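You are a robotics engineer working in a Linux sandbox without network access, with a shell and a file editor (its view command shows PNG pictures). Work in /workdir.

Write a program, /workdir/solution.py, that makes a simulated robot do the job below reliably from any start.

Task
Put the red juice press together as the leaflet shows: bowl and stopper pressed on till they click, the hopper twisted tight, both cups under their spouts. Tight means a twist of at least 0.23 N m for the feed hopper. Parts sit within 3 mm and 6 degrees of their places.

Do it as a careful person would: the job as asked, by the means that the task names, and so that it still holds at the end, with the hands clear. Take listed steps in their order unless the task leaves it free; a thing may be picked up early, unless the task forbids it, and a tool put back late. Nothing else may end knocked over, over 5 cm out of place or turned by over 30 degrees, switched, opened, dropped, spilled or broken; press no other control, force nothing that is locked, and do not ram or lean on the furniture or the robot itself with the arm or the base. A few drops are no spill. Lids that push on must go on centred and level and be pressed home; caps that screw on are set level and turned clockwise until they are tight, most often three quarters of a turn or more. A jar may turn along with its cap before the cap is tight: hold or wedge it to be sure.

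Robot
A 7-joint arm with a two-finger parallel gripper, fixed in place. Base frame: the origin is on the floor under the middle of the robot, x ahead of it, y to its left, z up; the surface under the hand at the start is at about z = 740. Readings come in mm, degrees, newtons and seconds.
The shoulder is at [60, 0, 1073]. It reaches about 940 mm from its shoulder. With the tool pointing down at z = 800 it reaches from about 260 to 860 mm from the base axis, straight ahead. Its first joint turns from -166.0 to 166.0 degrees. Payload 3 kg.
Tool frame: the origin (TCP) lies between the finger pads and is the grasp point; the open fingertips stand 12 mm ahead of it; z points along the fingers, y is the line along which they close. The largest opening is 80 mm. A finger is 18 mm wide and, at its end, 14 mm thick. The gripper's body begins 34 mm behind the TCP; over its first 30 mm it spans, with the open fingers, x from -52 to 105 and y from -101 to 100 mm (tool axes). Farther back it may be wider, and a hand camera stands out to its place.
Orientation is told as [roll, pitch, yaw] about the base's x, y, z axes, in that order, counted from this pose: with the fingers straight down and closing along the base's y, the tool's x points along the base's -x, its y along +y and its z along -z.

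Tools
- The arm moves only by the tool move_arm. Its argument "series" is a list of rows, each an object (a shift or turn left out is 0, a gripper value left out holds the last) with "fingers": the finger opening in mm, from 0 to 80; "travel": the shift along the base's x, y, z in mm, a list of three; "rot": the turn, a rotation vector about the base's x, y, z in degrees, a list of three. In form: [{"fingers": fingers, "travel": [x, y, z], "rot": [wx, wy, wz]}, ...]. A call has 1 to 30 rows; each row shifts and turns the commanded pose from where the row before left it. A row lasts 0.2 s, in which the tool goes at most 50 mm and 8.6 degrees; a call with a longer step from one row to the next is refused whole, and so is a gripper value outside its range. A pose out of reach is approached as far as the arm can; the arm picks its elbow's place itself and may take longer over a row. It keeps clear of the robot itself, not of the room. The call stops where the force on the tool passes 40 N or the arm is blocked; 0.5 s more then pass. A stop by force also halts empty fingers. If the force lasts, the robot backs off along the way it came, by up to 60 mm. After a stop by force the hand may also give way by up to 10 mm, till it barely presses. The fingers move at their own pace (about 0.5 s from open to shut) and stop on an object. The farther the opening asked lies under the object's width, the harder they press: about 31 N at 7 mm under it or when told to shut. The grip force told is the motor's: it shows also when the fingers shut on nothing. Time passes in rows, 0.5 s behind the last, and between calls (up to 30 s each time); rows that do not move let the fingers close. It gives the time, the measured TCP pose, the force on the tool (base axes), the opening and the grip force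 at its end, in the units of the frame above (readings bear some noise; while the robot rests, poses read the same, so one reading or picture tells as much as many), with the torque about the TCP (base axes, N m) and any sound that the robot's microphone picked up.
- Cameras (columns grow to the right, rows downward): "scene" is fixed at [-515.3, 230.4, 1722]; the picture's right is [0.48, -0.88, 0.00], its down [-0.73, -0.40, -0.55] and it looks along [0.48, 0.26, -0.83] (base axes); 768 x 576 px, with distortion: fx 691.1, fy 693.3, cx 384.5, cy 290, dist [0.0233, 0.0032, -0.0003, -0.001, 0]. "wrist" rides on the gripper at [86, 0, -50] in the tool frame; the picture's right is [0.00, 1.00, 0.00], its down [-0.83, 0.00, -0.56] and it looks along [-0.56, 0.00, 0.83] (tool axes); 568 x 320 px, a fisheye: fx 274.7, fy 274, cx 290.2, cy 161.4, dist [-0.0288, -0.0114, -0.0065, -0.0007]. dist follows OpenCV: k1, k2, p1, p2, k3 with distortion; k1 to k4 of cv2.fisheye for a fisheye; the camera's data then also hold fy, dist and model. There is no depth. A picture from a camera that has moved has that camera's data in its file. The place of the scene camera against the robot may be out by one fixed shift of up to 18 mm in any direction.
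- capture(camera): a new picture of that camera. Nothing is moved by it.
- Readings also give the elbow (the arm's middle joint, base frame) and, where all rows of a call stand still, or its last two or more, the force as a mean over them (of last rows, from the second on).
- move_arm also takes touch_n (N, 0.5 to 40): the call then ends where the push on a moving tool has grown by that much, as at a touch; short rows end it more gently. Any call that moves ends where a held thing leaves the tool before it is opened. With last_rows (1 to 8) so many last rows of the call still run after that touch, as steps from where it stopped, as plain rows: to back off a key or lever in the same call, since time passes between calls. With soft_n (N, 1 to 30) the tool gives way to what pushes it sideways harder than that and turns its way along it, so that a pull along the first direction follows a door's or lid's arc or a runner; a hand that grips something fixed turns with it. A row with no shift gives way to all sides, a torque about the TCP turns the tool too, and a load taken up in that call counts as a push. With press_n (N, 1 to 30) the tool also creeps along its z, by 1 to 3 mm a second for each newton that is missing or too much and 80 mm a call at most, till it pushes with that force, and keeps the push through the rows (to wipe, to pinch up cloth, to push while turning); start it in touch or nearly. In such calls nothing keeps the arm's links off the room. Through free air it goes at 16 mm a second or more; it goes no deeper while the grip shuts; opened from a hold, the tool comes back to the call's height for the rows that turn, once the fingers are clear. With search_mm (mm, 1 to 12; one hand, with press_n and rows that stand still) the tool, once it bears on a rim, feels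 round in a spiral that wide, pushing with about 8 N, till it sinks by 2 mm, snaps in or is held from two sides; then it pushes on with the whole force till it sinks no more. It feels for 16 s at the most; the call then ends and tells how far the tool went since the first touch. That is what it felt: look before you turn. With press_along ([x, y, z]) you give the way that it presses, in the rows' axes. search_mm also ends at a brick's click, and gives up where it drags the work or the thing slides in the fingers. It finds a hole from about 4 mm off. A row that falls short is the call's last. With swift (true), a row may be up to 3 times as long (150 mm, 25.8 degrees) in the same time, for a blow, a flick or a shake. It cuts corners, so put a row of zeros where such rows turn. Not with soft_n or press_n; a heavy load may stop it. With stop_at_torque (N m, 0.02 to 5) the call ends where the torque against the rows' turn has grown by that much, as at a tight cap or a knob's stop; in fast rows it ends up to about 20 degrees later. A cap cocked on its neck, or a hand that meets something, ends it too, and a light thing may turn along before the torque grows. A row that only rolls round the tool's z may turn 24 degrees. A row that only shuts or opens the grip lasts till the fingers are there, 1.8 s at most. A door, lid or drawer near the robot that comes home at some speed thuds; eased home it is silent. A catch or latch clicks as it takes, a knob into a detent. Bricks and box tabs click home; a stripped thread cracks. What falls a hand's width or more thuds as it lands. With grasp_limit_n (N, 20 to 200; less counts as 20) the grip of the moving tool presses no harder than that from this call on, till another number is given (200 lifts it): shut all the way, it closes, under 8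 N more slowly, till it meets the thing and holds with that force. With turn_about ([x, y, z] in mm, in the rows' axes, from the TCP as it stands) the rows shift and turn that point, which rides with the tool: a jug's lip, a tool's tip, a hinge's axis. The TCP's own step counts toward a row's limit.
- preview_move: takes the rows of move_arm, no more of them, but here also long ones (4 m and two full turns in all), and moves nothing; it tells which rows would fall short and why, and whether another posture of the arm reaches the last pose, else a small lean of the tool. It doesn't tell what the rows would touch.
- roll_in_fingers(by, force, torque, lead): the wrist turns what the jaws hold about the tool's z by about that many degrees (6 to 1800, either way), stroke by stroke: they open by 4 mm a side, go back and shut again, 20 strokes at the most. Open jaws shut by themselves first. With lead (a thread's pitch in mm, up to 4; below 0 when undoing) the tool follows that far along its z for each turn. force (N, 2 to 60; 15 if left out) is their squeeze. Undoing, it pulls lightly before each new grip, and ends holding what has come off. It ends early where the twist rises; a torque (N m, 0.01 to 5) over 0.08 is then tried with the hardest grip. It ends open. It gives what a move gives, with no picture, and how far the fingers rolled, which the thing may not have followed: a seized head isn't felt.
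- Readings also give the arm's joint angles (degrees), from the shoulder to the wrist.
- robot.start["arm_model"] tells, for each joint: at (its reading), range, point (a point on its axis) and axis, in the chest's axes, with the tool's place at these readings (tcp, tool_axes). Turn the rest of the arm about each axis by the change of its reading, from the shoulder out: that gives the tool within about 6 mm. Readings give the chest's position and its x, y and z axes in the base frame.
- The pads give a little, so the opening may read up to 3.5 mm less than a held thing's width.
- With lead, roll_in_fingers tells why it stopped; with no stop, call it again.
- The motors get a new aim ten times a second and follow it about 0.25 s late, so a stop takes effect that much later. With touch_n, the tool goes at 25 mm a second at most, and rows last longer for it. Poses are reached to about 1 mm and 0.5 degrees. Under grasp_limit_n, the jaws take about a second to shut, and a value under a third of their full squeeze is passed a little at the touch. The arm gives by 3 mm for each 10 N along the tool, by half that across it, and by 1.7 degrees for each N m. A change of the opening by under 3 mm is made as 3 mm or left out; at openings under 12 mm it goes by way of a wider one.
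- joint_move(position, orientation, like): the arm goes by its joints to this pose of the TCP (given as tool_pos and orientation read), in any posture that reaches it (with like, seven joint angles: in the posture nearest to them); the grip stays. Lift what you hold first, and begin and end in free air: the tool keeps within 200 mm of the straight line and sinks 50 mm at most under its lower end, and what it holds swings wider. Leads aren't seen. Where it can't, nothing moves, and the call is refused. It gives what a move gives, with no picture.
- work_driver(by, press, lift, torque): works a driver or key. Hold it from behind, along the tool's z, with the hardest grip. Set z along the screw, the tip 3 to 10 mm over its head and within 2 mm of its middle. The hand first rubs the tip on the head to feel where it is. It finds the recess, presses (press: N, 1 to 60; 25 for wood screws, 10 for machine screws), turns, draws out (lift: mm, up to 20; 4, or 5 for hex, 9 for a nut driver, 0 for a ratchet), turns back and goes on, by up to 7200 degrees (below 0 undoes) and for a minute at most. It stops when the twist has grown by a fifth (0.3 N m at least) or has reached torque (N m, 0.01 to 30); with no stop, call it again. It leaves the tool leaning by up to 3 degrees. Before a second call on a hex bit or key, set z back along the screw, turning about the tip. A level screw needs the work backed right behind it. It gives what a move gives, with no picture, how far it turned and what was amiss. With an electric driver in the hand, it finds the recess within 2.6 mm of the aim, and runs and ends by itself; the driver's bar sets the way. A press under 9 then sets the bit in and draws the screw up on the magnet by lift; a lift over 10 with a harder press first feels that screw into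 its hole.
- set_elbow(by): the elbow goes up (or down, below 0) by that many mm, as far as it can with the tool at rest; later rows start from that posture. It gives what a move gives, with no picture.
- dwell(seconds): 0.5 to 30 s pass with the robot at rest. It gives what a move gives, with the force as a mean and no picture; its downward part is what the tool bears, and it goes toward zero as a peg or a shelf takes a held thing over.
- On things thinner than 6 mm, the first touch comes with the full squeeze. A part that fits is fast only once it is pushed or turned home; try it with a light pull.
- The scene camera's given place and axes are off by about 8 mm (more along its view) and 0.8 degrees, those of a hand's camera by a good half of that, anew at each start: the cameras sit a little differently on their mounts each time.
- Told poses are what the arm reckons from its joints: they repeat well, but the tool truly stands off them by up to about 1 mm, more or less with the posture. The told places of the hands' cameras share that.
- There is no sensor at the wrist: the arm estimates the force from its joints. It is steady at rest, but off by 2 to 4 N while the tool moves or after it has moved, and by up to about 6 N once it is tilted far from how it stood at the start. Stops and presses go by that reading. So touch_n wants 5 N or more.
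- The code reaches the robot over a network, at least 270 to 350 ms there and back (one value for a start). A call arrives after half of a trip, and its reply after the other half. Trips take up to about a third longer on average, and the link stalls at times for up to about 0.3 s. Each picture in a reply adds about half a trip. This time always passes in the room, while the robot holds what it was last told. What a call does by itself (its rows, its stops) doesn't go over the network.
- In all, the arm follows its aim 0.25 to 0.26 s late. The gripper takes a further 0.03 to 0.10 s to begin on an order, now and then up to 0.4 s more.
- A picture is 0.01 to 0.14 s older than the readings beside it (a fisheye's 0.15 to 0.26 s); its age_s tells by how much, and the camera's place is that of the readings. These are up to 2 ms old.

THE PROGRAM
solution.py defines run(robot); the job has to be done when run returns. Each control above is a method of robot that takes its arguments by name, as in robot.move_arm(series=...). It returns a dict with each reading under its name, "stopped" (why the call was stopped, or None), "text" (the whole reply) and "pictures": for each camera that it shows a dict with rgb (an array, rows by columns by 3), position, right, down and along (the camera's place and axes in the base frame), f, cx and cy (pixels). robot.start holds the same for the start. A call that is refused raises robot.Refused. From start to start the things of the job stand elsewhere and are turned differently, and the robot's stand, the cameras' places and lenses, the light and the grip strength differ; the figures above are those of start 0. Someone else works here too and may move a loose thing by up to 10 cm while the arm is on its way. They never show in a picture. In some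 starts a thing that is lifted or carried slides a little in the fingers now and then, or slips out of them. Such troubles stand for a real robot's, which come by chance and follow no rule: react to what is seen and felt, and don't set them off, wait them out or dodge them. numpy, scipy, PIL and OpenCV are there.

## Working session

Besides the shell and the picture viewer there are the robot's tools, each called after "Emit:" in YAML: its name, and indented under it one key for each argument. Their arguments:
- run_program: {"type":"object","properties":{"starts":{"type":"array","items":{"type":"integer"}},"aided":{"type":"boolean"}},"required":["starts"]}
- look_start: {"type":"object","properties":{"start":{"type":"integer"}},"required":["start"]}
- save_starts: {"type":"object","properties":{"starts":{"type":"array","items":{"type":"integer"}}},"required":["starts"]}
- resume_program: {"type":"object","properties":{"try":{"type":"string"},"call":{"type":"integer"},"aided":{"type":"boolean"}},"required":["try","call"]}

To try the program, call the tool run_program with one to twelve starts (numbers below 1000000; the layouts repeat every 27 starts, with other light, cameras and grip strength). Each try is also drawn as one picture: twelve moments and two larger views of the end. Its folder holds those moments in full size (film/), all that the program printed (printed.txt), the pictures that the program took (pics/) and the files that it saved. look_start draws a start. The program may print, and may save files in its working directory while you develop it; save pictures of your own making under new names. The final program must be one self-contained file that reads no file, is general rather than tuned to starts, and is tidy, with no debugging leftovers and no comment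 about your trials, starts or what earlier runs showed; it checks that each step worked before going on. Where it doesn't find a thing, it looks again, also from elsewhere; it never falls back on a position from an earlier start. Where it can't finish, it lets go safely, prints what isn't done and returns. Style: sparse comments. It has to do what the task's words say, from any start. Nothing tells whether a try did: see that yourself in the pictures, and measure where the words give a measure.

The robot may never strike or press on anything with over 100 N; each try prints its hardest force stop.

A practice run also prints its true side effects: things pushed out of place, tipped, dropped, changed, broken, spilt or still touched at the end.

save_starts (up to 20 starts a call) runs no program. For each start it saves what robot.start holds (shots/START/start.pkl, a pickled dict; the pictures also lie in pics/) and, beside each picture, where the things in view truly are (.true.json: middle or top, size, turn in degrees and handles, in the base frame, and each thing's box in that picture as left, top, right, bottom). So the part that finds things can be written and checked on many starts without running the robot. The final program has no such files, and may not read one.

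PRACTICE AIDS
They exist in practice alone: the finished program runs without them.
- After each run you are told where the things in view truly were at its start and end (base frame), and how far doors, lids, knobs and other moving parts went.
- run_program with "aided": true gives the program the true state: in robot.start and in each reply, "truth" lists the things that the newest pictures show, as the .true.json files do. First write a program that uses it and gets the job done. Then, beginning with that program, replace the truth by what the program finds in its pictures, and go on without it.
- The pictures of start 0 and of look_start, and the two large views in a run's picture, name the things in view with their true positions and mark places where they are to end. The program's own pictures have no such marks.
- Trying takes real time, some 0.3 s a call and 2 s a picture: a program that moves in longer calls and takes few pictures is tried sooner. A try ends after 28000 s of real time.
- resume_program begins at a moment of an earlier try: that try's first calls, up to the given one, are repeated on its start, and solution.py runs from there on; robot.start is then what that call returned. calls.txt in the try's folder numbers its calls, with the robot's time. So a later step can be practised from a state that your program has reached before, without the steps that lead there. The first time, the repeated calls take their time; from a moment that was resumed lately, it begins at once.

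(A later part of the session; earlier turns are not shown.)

```bash
cd /workdir; ls; wc -l src/*.py; cat dev/build.sh; cat dev/harness.py
```

```text
dev
pics
runs
shots
solution.py
src
start0
  108 src/1_geometry.py
  134 src/2_shapes.py
   38 src/3_models.py
  205 src/4_vision.py
  209 src/5_arm.py
   70 src/6_parts.py
  274 src/7_bench.py
  584 src/8_job.py
 1622 total
cd /workdir; cat src/*.py dev/harness.py $1 > solution.py; python -m pyflakes solution.py 2>/dev/null; python -c "import ast;ast.parse(open('solution.py').read())"


# ================= development harness (not part of the final program)
import pickle as _pk, time as _tm
_TN={'juice cup':'juice cup','pulp cup':'pulp cup','bowl':'juicing bowl','wiper cage':'wiper cage','strainer':'strainer basket','auger':'auger','hopper':'feed hopper','pusher':'pusher','stopper':'spout stopper','motor':'juicer motor'}
_S={'truth':{},'log':[],'job':None,'t0':_tm.process_time(),'n':0,'events':[]}
_F=open('debug.txt','w'); _T=open('trace.txt','w'); _print=print
def print(*a): _print(*a); _print(*a,file=_F,flush=True)
def _dbg(*a): _print(*a,file=_F,flush=True)
def _fmt(a,part):
    if isinstance(a,Part): return a.name
    if isinstance(a,np.ndarray) and a.shape==(4,4):
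        s=f'<{a[:3,3].round(1)} {turn_of(a[:3,:3]).round(1) if a[2,2]>0 else np.r_[yaw_and_swing(a[:3,:3])[0],yaw_and_swing(a[:3,:3])[1][:2]].round(1)}'
        t=_S['truth'].get(_TN[part.name]) if part is not None and part.name in _TN else None
        if t and a[2,3]>500:
            off={'motor':[0,-27,64],'bowl':[0,-11,41]}.get(part.name,part.shape.middle)
            s+=f" err{(carry(a,np.array(off,float))-t['centre']).round(1)} tilt {between(a[:3,2],UP):.0f}/{t['tilt']}"+(f" yaw {wrap(heading(a[:3,0])-t['yaw']):.1f}" if part.name in('motor','bowl') else '')
        return s+'>'
    if isinstance(a,np.ndarray): return str(a.round(2))
    if isinstance(a,(float,np.floating)): return f'{a:.2f}'
    return str(a)
def debug(*args):
    job=_S['job']; part=next((a for a in args if isinstance(a,Part)),job.bench.motor if args[0] in('motor','calibrated','check motor') else None)
    _S['events'].append((len(_S['log']),[a.name if isinstance(a,Part) else a.copy() if isinstance(a,np.ndarray) else a for a in args],None if job.in_hand is None else job.in_hand.copy(),[(t.pose,t.home,t.seated) for t in (job.bench.motor,job.bench.leaflet,*job.bench.parts)],job.bench.area))
    _dbg(f"  [{_S['n']} p{len(_S['log'])} {job.arm.reply['time']:.0f}s c{_tm.process_time()-_S['t0']:.0f}]",*[_fmt(a,part) for a in args])
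def _watch(r):
    job=_S['job']
    if job is None or not job.held or 'tool_pos' not in r or not r.get('truth'): _S['rel']=None if job is None or not job.held else _S.get('rel'); return
    t=next((t for t in r['truth'] if t['name']==_TN[job.held.name]),None)
    if t is None: return
    R=Rotation.from_euler('xyz',r['orientation'],degrees=True).as_matrix()@FINGERS_DOWN; rel=(np.array(t['centre'])-r['tool_pos'])@R
    if _S.get('rel') is not None and apart(rel,_S['rel'])>2.5: _dbg('    SLIDE',job.held.name,_S['n'],(rel-_S['rel']).round(1),'tilt',t['tilt'],'z',t['centre'][2]); _S['rel']=rel
    if _S.get('rel') is None: _S['rel']=rel
class _Spy:
    def __init__(s,robot): s._r=robot; s.start=robot.start; s.Refused=robot.Refused
    def __getattr__(s,name):
        f=getattr(s._r,name)
        def call(**kw):
            _S['n']+=1; r=f(**kw)
            if isinstance(r,dict):
                for t in r.get('truth',[]) or []: _S['truth'][t['name']]=t
                _watch(r)
                if 'tool_pos' in r:
                    tr={t['name']:t for t in r.get('truth',[]) or []}
                    _print(_S['n'],name,{k:v for k,v in kw.items() if k!='series'},np.round(np.sum([w.get('travel',[0,0,0]) for w in kw['series']],0),1) if 'series' in kw else '',f"t{r['time']:.1f}",r['tool_pos'],r['orientation'],'F',r['ft_force'],r['torque'],'o',r['opening'],*[f"{k[-6:]} {tr[k]['centre']} {tr[k]['yaw']}/{tr[k]['tilt']}" for k in ('juicing bowl','feed hopper','spout stopper') if k in tr],r.get('heard') or '',file=_T,flush=True)
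                if name=='capture':
                    a=_S['job'].arm; c=r['pictures'][kw['camera']]
                    _S['log'].append((kw['camera'],dict(c,rgb=cv2.imencode('.png',c['rgb'])[1]),r.get('truth',[]),a.tool,a.reply['opening']))
                if 'joint angles' in r and _S['job'] is not None:
                    j=np.array(r['joint angles']); K=_S['job'].arm.kinematics; room=_S['job'].bench.arm_room(j[None],_S['job'].held)[0]
                    if room<5 or j[5]<3: _dbg('    POSTURE',j,'room',round(float(room)),_S['n'])
                if r.get('heard'): _dbg('    HEARD',r['heard'],_S['n'])
                if r.get('stopped') and 'as much as' not in r['stopped']: _dbg('    STOP',r['stopped'][:90],_S['n'])
                if name=="set_elbow": _dbg("    ELBOW",r["joint angles"],_S["n"])
                if name=="joint_move": _dbg('    joint_move',r['joint angles'])
                if name=='preview_move' and 'would fall short' in r: _dbg('    short:',str(r['would fall short'])[:150])
            return r
        return call
_run,_init=run,Job.__init__
def _init2(self,robot): _init(self,robot); _S['job']=self
Job.__init__=_init2
def run(robot):
    np.set_printoptions(suppress=True,linewidth=200)
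    try: _run(_Spy(robot))
    finally: _pk.dump((_S['log'],_S['events'],_S['job'].mount,{k:v for k,v in robot.start.items() if k!='pictures'}),open('log2.pkl','wb'))
```

```bash
cd /workdir; cat src/8_job.py
```

```text
# ---------------------------------------------------------------- the job

class Job:
    def __init__(self, robot):
        self.robot, self.arm, self.mount = robot, Arm(robot), np.zeros(6)
        self.bench = Bench(self.arm.kinematics)
        self.held, self.grip, self.in_hand, self.as_seen, self.twists = None, None, None, None, 0

    # ------------------------------------------------------------ moving

    def body(self):
        """The hand and what it holds, as points in tool axes."""
        hand = hand_skin(round(self.arm.reply['opening']))
        return np.vstack([hand, np.float32(carry(self.in_hand, self.held.shape.skin))]) if self.held else hand

    def routes(self, goal):
        """Ways over everything, the lowest first: straight up, then round the shoulder to above the goal."""
        start, body, rises = self.arm.aim, self.body(), (0, 25, 55, 90, 130, 180, 240, 310)

        def is_clear(poses):
            points = carry(np.float32(poses), body)
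            return (points[..., 2].min() > 850 and self.bench.clearance(points, self.held, 25).min() > 20
                    and self.bench.arm_room(self.arm.kinematics.solve(np.array(poses))[0], self.held).min() > 25)

        ups, downs = ([shifted(T, UP * rise) for rise in rises if is_clear([shifted(T, UP * rise)])] for T in (start, goal))
        for up, down in sorted(product(ups, downs), key=lambda ends: ends[0][2, 3] + ends[1][2, 3]):
            if is_clear(self.arm.arc(up, down, 4)):
                yield [up, *self.arm.arc(up, down)]

    def way_to(self, goal, beyond=()):
        return next((way for way in islice(self.routes(goal), 3) if self.arm.can_follow([*way, goal, *beyond])), None)

    def follow(self, way, goal):
        arm, speed = self.arm, 25 if self.held else 40
        if apart(way[0][:3, 3], arm.aim[:3, 3]) > 1 and arm.move(way[0], speed=speed) or arm.move(*way[1:], speed=speed):
            raise Trouble('the arm was stopped on its way')
        arm.raise_elbow()
        arm.sync(arm.tool)
        if way[-1][2, 3] - goal[2, 3] > 1 or not arm.is_at(goal, 3):
            if arm.move(goal, speed=10, touch_n=8):
                raise Trouble('something is in the way')
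            arm.sync(arm.tool)
        if not arm.is_at(goal, 4):
            raise Trouble('the arm fell short')

    def travel(self, goal, beyond=()):
        """Goes to a pose in free air, in a posture from which the poses beyond are in reach."""
        way = self.way_to(goal, beyond)
        if way is None:
            self.change_posture(goal)
            way = self.way_to(goal, beyond)
        if way is None:
            raise Trouble('the arm finds no way there')
        self.follow(way, goal)

    def best_tool(self, tools, opening, subject):
        costs = self.bench.judge(np.array(tools), hand_skin(opening), subject, rise=40)
        if not np.isfinite(costs).any():
            raise Trouble('the hand has no room')
        return tools[costs.argmin()]

    def change_posture(self, goal):
        arm = self.arm

        def high(T):
            place = arm.kinematics.shoulder + polar(np.clip(arm.distance(T[:3, 3]), 430, 600), arm.bearing(T[:3, 3]))
            return pose([*place[:2], 1130], T[:3, :3])

        arm.move(shifted(arm.aim, UP * np.clip(1090 - arm.aim[2, 3], 0, 300)))
        arm.move(high(arm.aim))
        if not arm.change_posture(high(goal), arm.kinematics.solve(high(goal)[None])[0][0]):
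            arm.change_posture(high(goal))

    # ------------------------------------------------------------ looking

    def picture(self):
        return View(self.arm.capture('wrist'), self.mount, self.arm.tool, self.arm.reply['opening'])

    def look_at(self, point, count, distance, subject=None):
        tools = self.bench.viewpoints(point, count, distance, self.body(), subject, 0.6 if self.held else 0.0)
        views = []
        for tool in tools if self.arm.reply['joint angles'][6] > -45 else tools[::-1]:
            way = self.way_to(tool)
            if way is None:
                continue
            self.follow(way, tool)
            views.append(self.picture())
            if self.held:
                views[-1].mask(carry(views[-1].tool @ self.in_hand, self.held.shape.skin))
        if len(views) < min(2, len(tools)):
            for tool in tools[:2]:
                self.travel(tool)
                views.append(self.picture())
        return views

    def search_motor(self, views, near, reach):
        poses = [pose([*near[:2], TABLE], rz(yaw)) for yaw in range(0, 360, 10)]
        _, T = best_match(MOTOR, poses, grid(reach, 8), views, 4)
        return fit(MOTOR, T, views, [10, 10, 2, 0, 0, 6], (16, 8))

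    def find_motor(self):
        arm, bench = self.arm, self.bench
        for swerve in (0, 35, -70, 35):
            if swerve:
                self.travel(turned(arm.aim, swerve, arm.kinematics.shoulder))
            for spot in red_spots(arm.capture('scene'), 795)[:2]:
                bearing = arm.bearing(spot)
                bench.fence([spot + polar(260, bearing + side) for side in (-100, 100)])
                views = self.look_at(spot, 3, 330)
                T, quality = self.search_motor(views, spot, 130)
                debug('motor', T, quality, match(MOTOR, T, views))
                if quality > 0.3:
                    bench.motor.pose = T
                    return views
        raise Trouble('the motor was not found')

    def find_leaflet(self, views):
        place = self.bench.motor.pose[:3, 3]
        bearing = self.arm.bearing(place)
        poses = [pose(tile + place + polar(250, bearing), rz(bearing + yaw)) for tile in grid(400, 180) for yaw in range(-150, -29, 6)]
        score, T = best_match(LEAFLET, poses, grid(90, 12), views, 5)
        debug('leaflet', T, score)
        if score > 0.06:
            self.bench.leaflet.pose = fit(LEAFLET, T, views, [15, 15, 1, 0, 0, 5], (16, 8))[0]

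    def sweep(self):
        """Pictures of the table to either side of the motor."""
        place = self.bench.motor.pose[:3, 3]
        bearing = self.arm.bearing(place)
        return [view for side in (-98, 98) for view in self.look_at(place + polar(300, bearing + side, 40), 3, 360)]

    def survey(self):
        """Finds everything, and how the camera sits on its mount."""
        bench = self.bench
        views = self.find_motor()
        place = bench.motor.pose[:3, 3]
        bearing = self.arm.bearing(place)
        bench.fence([place + polar(radius, bearing + side) for radius, side in ((300, -100), (170, -30), (170, 30), (300, 100))])
        views += self.sweep()
        self.find_leaflet(views)
        views += self.look_at(place + UP * 55, 5, 240)
        bench.motor.pose, quality = fit(MOTOR, bench.motor.pose, views, [8, 8, 1.2, 0, 0, 4, 4, 4, 5, 0.6, 0.6, 0.6], (12, 8, 5, 3, 3))
        debug('calibrated', bench.motor.pose, quality, self.mount)
        for view in views:
            view.mask_fingers()
        for part in sorted(bench.parts, key=lambda part: part.shape in (PULP_CUP, PUSHER, CAGE)):
            score, T = bench.detect(part, views, place, 720, False)
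            if score > 0.08:
                part.pose, part.home = T, carry(T, part.shape.middle)
            debug('survey', part, T, score)
        homes = [part.home for part in bench.parts if part.home is not None]
        bench.fence(homes + [place + polar(110, angle) for angle in range(0, 360, 45)])

    def locate(self, part):
        """Finds a part exactly, on the table or on the press; gives the pictures that show it."""
        bench, ruled_out = self.bench, []
        if bench.is_on_press(part):
            views = self.examine(part)
            if part.pose is not None:
                return views
        for _ in range(6):
            if part.pose is None:
                self.search(part, ruled_out)
            expected = part.middle
            views = self.look_at(expected, 3, 150 if part.shape is STOPPER else 210, part)
            score, T = bench.detect(part, views, expected, 135)
            debug('locate', part, T, score)
            part.pose = T if score > 0.1 else None
            if part.pose is None:
                ruled_out.append(expected)
                part.lost_at = None if len(ruled_out) > 1 else expected
            elif apart(part.middle, expected) < 30:
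                self.check_neighbours(part, views)
                return views
        raise Trouble('it was not found')

    def examine(self, part):
        """Looks for the part on the press, and whether it is properly in its seat."""
        bench = self.bench
        views = self.check_motor(3, part)
        score, T = bench.detect_on_press(part, views)
        part.seated = score > 0.03 and bench.is_seated(part, T) and (part.is_fast or not part.clicks)
        part.pose = bench.seat(part) if part.seated else T if score > 0.03 else None
        part.lost_at = bench.seat(part)[:3, 3]
        debug('verify', part, T, score, part.seated)
        return views

    def search(self, part, ruled_out):
        bench = self.bench
        for centre, reach in [(part.lost_at, 260)] * (part.lost_at is not None) + [(bench.motor.middle, 760)]:
            if reach < 300:
                views = self.look_at(np.r_[centre[:2], 770], 4, 330)
            else:
                views = self.sweep() + self.look_at(centre, 4, 330)
            score, part.pose = bench.detect(part, views, centre, reach, ruled_out=ruled_out)
            debug('search', part, part.pose, score)
            if score > 0.07:
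                return
        part.pose = None
        raise Trouble('it was not found')

    def check_neighbours(self, part, views):
        for other in self.bench.parts:
            if other is part or other.seated or other.pose is None or apart(other.middle, part.middle) > 300:
                continue
            score = match(other.shape, other.pose, views)
            if score < 0.15:
                better, T = self.bench.detect(other, views, other.middle, 125, False)
                if better > max(0.12, 1.5 * score):
                    other.pose = T
                    debug('neighbour', other, T, better, score)

    def check_motor(self, count=3, subject=None):
        """Looks at the press and follows it if it has moved."""
        bench = self.bench
        for _ in range(3):
            point = bench.motor.pose[:3, 3] + UP * 80
            views = self.look_at((point + subject.middle) / 2 if subject else point, count, 240, subject)
            T, quality = fit(MOTOR, bench.motor.pose, views, [2, 2, 0.3, 0, 0, 1], (6, 3, 3))
            debug('check motor', T, quality)
            if quality > 0.35:
                bench.shift_motor(T)
                return views
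            T, quality = self.search_motor(views, bench.motor.pose[:3, 3], 130)
            if quality > 0.3:
                bench.shift_motor(T)
        raise Trouble('the motor is not where it was')

    def inspect(self):
        """Measures how the part has slid or swung in the fingers since it was last seen there."""
        view, part = self.picture(), self.held
        tool = view.tool
        self.arm.sync(tool)
        placing = part.shape, tool @ self.as_seen, [view]
        hinge = carry(tool, UP * self.grip.ahead), rz(heading(tool[:3, 1]) - 90)
        T, quality = fit(*placing, [0.3, 0.15, 0.2, 0.1, 3 if part.shape is AUGER else 0.2, 0.3], (3, 3), *hinge)
        slid, better = fit(*placing, [0.3, 0.3, 4, 0.5, 0.5 if part.shape is STOPPER else 4, 1], (24, 10, 4, 3), *hinge)
        seen = inverse(tool) @ (slid if better > max(0.25, 1.2 * quality + 0.02) else T)
        self.in_hand, self.as_seen = seen @ inverse(self.as_seen) @ self.in_hand, seen
        debug('inspect', part, tool @ self.in_hand, quality, better, (slid - placing[1])[:3, 3])
        view.mask(carry(tool @ seen, part.shape.skin))
        return view

    # ------------------------------------------------------------ handling

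    def pick(self, part, grip, grasp, views):
        arm = self.arm
        arm.fingers(grip.loose)
        self.travel(backed(part.pose @ grasp, 45), [part.pose @ grasp])
        view = self.picture()
        debug('aim', (view.tool - arm.aim)[:3, 3], (arm.tool - arm.aim)[:3, 3])
        arm.sync(view.tool)
        T, quality = fit(part.shape, part.pose, [view], [3, 3, 0.5, 0, 0, 0], (8, 3))
        debug('before grasp', part, T, quality, match(part.shape, T, [view]), T[:3, 3] - part.pose[:3, 3])
        if quality < 0.25 or apart(T[:3, 3], part.pose[:3, 3]) > 4:
            raise Trouble('it has moved')
        part.pose, _ = self.bench.refine(part, part.pose, views + [view], (3,))
        debug('grasp', part, part.pose)
        tool = part.pose @ grasp
        arm.move(backed(tool, 38), speed=5)
        blocked = arm.touch(tool[:3, 3], 5) and not arm.is_at(tool, 2.5)
        if not blocked:
            arm.fingers(grip.tight)
        debug('gripped', arm.reply['opening'], arm.force)
        if blocked or abs(arm.reply['opening'] - grip.width) > 3.5:
            arm.fingers(grip.loose)
            arm.move(backed(arm.aim, 45), speed=15)
            raise Trouble('the grasp did not take')
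        self.held, self.grip, self.in_hand, arm.held_width = part, grip, inverse(grasp), arm.reply['opening']
        part.seated = False
        if part.shape is HOPPER:
            self.twists = 0
        view = self.picture()
        T, quality = fit(part.shape, view.tool @ self.in_hand, [view], [1, 0.5, 1, 0, 0, 0], (6, 3), frame=tool[:3, :3])
        self.as_seen = inverse(view.tool) @ T
        debug('as seen', part, T, quality, (self.as_seen - self.in_hand)[:3, 3])
        if arm.move(shifted(arm.aim, UP * 25), speed=8):
            raise Trouble('it is caught')

    def let_go(self):
        arm, part = self.arm, self.held
        part.pose, self.held, arm.held_width = arm.tool @ self.in_hand, None, None
        arm.fingers(self.grip.loose)
        arm.sync(arm.tool)
        arm.move(backed(arm.aim, 45), speed=12)

    def height_over(self, goal):
        return (self.arm.tool @ self.in_hand)[2, 3] - goal[2, 3]

    def bring(self, goal, height):
        """Holds the part that high over the goal; gives the picture taken there."""
        self.travel(shifted(goal, UP * height) @ inverse(self.in_hand), [goal @ inverse(self.in_hand)])
        return self.inspect()

    def square_up(self, goal, height):
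        tool = goal @ inverse(self.in_hand)
        if not np.isfinite(self.bench.judge_places(self.held, self.grip, shifted(tool, UP * 4)[None], 0)[0]):
            raise Trouble('it has slid too far in the fingers')
        self.arm.move(shifted(tool, UP * height), speed=10)

    def lower(self, goal, force=6, least=-12):
        """Lowers the part till it touches, or to the least height; tells how high it is then over the goal."""
        self.arm.touch(self.arm.aim[:3, 3] - UP * ((self.arm.aim @ self.in_hand - goal)[2, 3] - least), 3, force)
        debug('lowered', self.height_over(goal), self.arm.force, bool(self.arm.reply['stopped']))
        return self.height_over(goal)

    def set_down(self, goal):
        self.bring(goal, 30)
        self.square_up(goal, 25)
        self.lower(goal)
        self.let_go()

    def feel_in(self, goal):
        """Lowers the part to its seat; where it meets a rim, it is lifted and tried a little to the side."""
        arm, part, middle = self.arm, self.held, self.arm.aim
        # The hopper is let go just above its thread, which would otherwise jerk the bowl out of its catch.
        least = 5.8 if part.shape is HOPPER else -12
        allowed = {BOWL: 4.5, CAGE: 9, AUGER: 19, HOPPER: 7, PUSHER: 8, STOPPER: 3}.get(part.shape, 2.8)
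        allowed += 1.2 * (part.seat[2, 3] > 100 and not self.bowl_is_fast)
        height = self.lower(goal, 6, least)
        if height > allowed and arm.reply['stopped']:
            height = self.lower(goal, 10, least)
        for radius, angle in product((1.3, 2.6), (0, 180, 60, 240, 120, 300)):
            if height <= allowed or height < part.rim - 3 or (part.shape is STOPPER and arm.popped):
                break
            up = shifted(arm.aim, UP * 5)
            arm.move(up, pose([*(middle[:3, 3] + polar(radius, angle))[:2], up[2, 3]], middle[:3, :3]), speed=5)
            height = self.lower(goal, 9 if part.shape is STOPPER else 6, least)
        return height <= allowed

    def turn_onto_shaft(self, goal):
        arm = self.arm
        sense = 1 if arm.reply['joint angles'][6] > -45 else -1
        for angle in (24, 24, 24, -12, 12, -24, -24):
            height = self.height_over(goal)
            if height > 1.8:
                arm.twist(angle * sense * (1 if height > 10 else -0.4), (arm.aim @ self.in_hand)[:3, 3], 8, 0.3)
        arm.ease_off()
        debug('auger', self.height_over(goal))
        return self.height_over(goal) < 2.8

    def insert(self, part, goal):
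        """Brings the part in the hand to its seat, presses it till it clicks if it has a catch, and lets go of it."""
        arm, bench = self.arm, self.bench
        offset = inverse(bench.motor.pose) @ goal
        for _ in range(2):
            view = self.bring(goal, part.entry + 25)
            T, quality = fit(MOTOR, bench.motor.pose, [view], [2, 2, 0.3, 0, 0, 1], (6, 3))
            debug('motor', T, quality, T[:3, 3] - bench.motor.pose[:3, 3])
            if quality < 0.25 or apart(T[:3, 3], bench.motor.pose[:3, 3]) > 3:
                self.check_motor()
                goal = bench.motor.pose @ offset
                self.bring(goal, part.entry + 25)
            self.square_up(goal, part.entry + 15)
            snaps = arm.snaps
            arm.popped &= part.shape is not BOWL
            if self.feel_in(goal) and (part.shape is not AUGER or self.turn_onto_shaft(goal)):
                if part.clicks:
                    if arm.snaps == snaps and not arm.popped:
                        arm.press(33)
                    part.is_fast = arm.snaps > snaps
                debug('inserted', part, arm.tool @ self.in_hand, self.height_over(goal))
                return self.let_go()
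            arm.move(shifted(arm.aim, UP * (part.entry + 15 - self.height_over(goal))), speed=8)
            if part.shape is STOPPER and arm.popped:
                break
        raise Trouble('it does not go in')

    # ------------------------------------------------------------ making things fast

    @property
    def bowl_is_fast(self):
        return self.bench.bowl.is_fast and not self.arm.popped

    def push_hopper(self):
        """Presses on the hopper's mouth with the fingertips; tells whether the bowl's catch took."""
        arm, hopper, snaps = self.arm, self.bench.hopper, self.arm.snaps
        tool = self.best_tool([backed(pose(hopper.top + UP * 3, tool_axes(yaw, lean)), 12 + 9 * np.tan(np.radians(abs(lean))))
                               for yaw in range(0, 360, 15) for lean in (-20, -10, 0, 10, 20)], 44, hopper)
        arm.fingers(44)
        self.travel(shifted(tool, UP * 25), [tool])
        if arm.touch(tool[:3, 3] - UP * 10, 3) and arm.snaps == snaps:
            arm.press(33)
        arm.move(shifted(tool, UP * 25), speed=10)
        return arm.snaps > snaps

    @contextmanager
    def holding_hopper(self, angle):
        """Grips the hopper's tube so that it can be turned by that angle; gives its axis."""
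        arm, hopper = self.arm, self.bench.hopper
        axis = hopper.pose[:3, 3]
        yaws = arm.bearing(axis) + 40 - angle / 2 + np.array([0] if abs(angle) > 100 else [0, -40, 40, -80, 80])
        tool = self.best_tool([pose(axis + UP * 55, tool_axes(yaw, lean)) for yaw in yaws for lean in range(-45, 46, 9)], 80, hopper)
        arm.fingers(80)
        self.travel(backed(tool, 50), [turned(tool, share * angle, axis) for share in (0, 0.5, 1)])
        view = self.picture()
        arm.sync(view.tool)
        T, quality = fit(HOPPER, hopper.pose, [view], [1, 1, 2, 0, 0, 0], (6, 3))
        debug('hopper', hopper, T, quality)
        if quality < 0.3 or apart(T[:2, 3], axis[:2]) > 3:
            hopper.seated = False
            raise Trouble('the hopper is not on the bowl')
        correction = (T[:3, 3] - axis) * [0.6, 0.6, 0]
        arm.move(backed(shifted(tool, correction), 45))
        if arm.touch(tool[:3, 3] + correction, 5):
            arm.move(backed(tool, 50), speed=12)
            raise Trouble('the fingers do not go round the hopper')
        # Fingers that shut at full speed knock the bowl out of its catch.
        for opening in (56, 52, 49, 46, 0):
            arm.fingers(opening)
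        debug('gripped', arm.reply['opening'], arm.force, arm.reply['torque'])
        try:
            yield axis + correction
        finally:
            arm.ease_off()
            arm.fingers(80)
            arm.sync(arm.tool)
            arm.move(backed(arm.aim, 50), speed=12)

    def bowl_error(self):
        """The angle by which the bowl has to be turned for its spouts to stand over the cups."""
        views, seat = self.check_motor(4), self.bench.seat(self.bench.bowl)
        _, T = best_match(BOWL, [seat @ pose(axes=rz(yaw)) for yaw in range(-180, 180, 4)], np.zeros((1, 3)), views, 2)
        T, _ = fit(BOWL, T, views, [0.5, 0.5, 1, 0, 0, 4], (4, 3))
        debug('bowl', self.bench.bowl, T)
        return wrap(heading(seat[:3, 0]) - heading(T[:3, 0]))

    def secure_bowl(self):
        """Turns a bowl whose catch is open straight by its hopper, lifts it to cock the catch and presses it home."""
        arm, bench = self.arm, self.bench
        if bench.pusher.seated:
            self.put_aside(bench.pusher, self.examine(bench.pusher))
        angle = self.bowl_error()
        with self.holding_hopper(angle) as axis:
            arm.move(shifted(arm.aim, UP * 9), speed=3)
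            if abs(angle) > 1.5:
                arm.move(*[turned(arm.aim, share * angle, axis) for share in np.linspace(0, 1, int(abs(angle) / 4) + 2)[1:]])
            arm.touch(arm.aim[:3, 3] - UP * 10, 1.5, 9)
        arm.popped = False
        bench.bowl.is_fast = self.push_hopper()

    def creep_tight(self, axis, torque):
        """Turns the hopper slowly onto its stop, which is only believed when it is met twice."""
        arm, stopped_at = self.arm, None
        for _ in range(7):
            if arm.twist(-12, axis, 7, torque, 0.4):
                if stopped_at is not None and arm.is_at(stopped_at, 3):
                    return True
                stopped_at = arm.tool
            if arm.popped:
                break
        return False

    def tighten(self):
        """Screws the hopper down; a loose bowl turns along, so it is only tried for tightness against a fast one."""
        hopper = self.bench.hopper
        with self.holding_hopper(-160) as axis:
            if not self.twists:
                self.arm.twist(-78, axis, 7, 0.5)
            if self.bowl_is_fast:
                hopper.is_fast = self.creep_tight(axis, max(0.34 - 0.02 * self.twists, 0.28))
        self.twists += 1

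    # ------------------------------------------------------------ the steps

    def draw_motor_near(self):
        """Drags the motor by its shaft till all its seats are in reach."""
        arm, bench, motor = self.arm, self.bench, self.bench.motor
        place = motor.pose[:3, 3]
        shifts = (polar(-length, arm.bearing(place) + side) for length in range(40, 161, 20) for side in (0, -25, 25))
        shift = next((by for by in shifts if bench.clearance(carry(motor.pose, MOTOR.skin)[None] + by, motor)[0] > 10
                      and bench.seats_in_reach(shifted(motor.pose, by - 20 * unit(by)))), None)
        if shift is None:
            raise Trouble('there is no room to draw it nearer')
        tool = self.best_tool([pose(place + UP * 116, tool_axes(arm.bearing(place), lean)) for lean in (0, 10, 20)], 35, motor)
        arm.fingers(35)
        self.travel(backed(tool, 40), [tool, shifted(tool, shift)])
        if not arm.touch(tool[:3, 3], 5):
            arm.fingers(0)
            if arm.reply['opening'] > 8:
                arm.move(shifted(tool, shift), speed=2)
                bench.shift_motor(shifted(motor.pose, (arm.tool - tool)[:3, 3] * [1, 1, 0]))
            arm.fingers(35)
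        arm.move(backed(arm.aim, 50), speed=12)
        motor.pose, _ = self.search_motor(self.look_at(motor.middle, 3, 260), motor.pose[:3, 3], 24)
        self.check_motor(4)

    def take(self, part, plan, views):
        grip, grasp, goal = plan
        debug('plan', grip.height, grip.radius, between(grasp[:3, 2], -UP), part.pose @ grasp, goal @ grasp)
        part.failed_grasps.append(part.pose @ grasp)
        self.pick(part, grip, grasp, views)
        part.failed_grasps.pop()
        return goal

    def put_aside(self, part, views):
        plan = self.bench.plan_aside(part)
        if plan is None:
            raise Trouble('the hand cannot take it where it is')
        self.set_down(self.take(part, plan, views))

    def fit_part(self, part):
        """A part that cannot go straight to its seat is put down in a better way first."""
        views = self.locate(part)
        if part.seated:
            return
        plan = self.bench.plan(part, self.bench.seat_goals(part), part.entry + 40, 35)
        if plan is None:
            return self.put_aside(part, views)
        self.insert(part, self.take(part, plan, views))
        self.examine(part)

    def empty_hand(self):
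        arm, bench, part = self.arm, self.bench, self.held
        if arm.held_width is None:
            place = (arm.tool @ self.in_hand)[:3, 3]
            part.pose = bench.seat(part) if apart(place[:2], bench.seat(part)[:2, 3]) < 70 else None
            part.lost_at, self.held = place, None
            arm.fingers(self.grip.loose)
            arm.note(self.robot.dwell(seconds=2))
            return
        for tilt in (0, *part.rests):
            goals = np.array([goal for goal, _ in bench.rest_goals(part, tilt)]).reshape(-1, 4, 4) @ part.spin_for(inverse(self.in_hand))
            costs = bench.judge_places(part, self.grip, goals @ inverse(self.in_hand), 60)
            if np.isfinite(costs).any():
                self.set_down(goals[costs.argmin()])
                self.check_motor()
                return
        raise Trouble('there is no place to put it down')

    def is_done(self, part):
        return part.seated and (self.bowl_is_fast if part.shape is BOWL else part.is_fast)

    def next_step(self):
        """What to do next, and to which part. A catch that opens under the inner parts is closed again by way of the hopper."""
        bench = self.bench
        if self.held:
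            return self.held, self.empty_hand
        if bench.hopper.seated and self.twists and not self.bowl_is_fast:
            return bench.bowl, self.secure_bowl
        if not any(part.seated for part in bench.parts) and not bench.seats_in_reach(bench.motor.pose):
            return bench.motor, self.draw_motor_near
        for part in bench.parts:
            if not part.seated:
                return part, lambda: self.fit_part(part)
            if part is bench.hopper and not part.is_fast:
                return part, self.tighten
        return None, None

    def assemble(self):
        self.survey()
        tries = Counter()
        while True:
            part, step = self.next_step()
            if part is None or tries[part] > (20 if self.held else 16):
                return
            tries[part] += 1
            try:
                step()
            except (Trouble, self.robot.Refused) as trouble:
                print(f'{part.name}: {trouble}')

    def withdraw(self):
        """Leaves the hand empty and clear of everything."""
        arm = self.arm
        arm.held_width = None
        if self.held:
            self.lower(pose(UP * TABLE), least=0)
            self.let_go()
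        if arm.aim[2, 3] < 1050:
            arm.move(shifted(arm.aim, UP * (1050 - arm.aim[2, 3])), speed=15)


def run(robot):
    job = Job(robot)
    for stage in (job.assemble, job.withdraw):
        try:
            stage()
        except (Trouble, robot.Refused) as trouble:
            print(trouble)
    left = [part.name for part in job.bench.parts if not job.is_done(part)]
    print('Not done: ' + ', '.join(left) if left else 'The juice press is assembled.')
```

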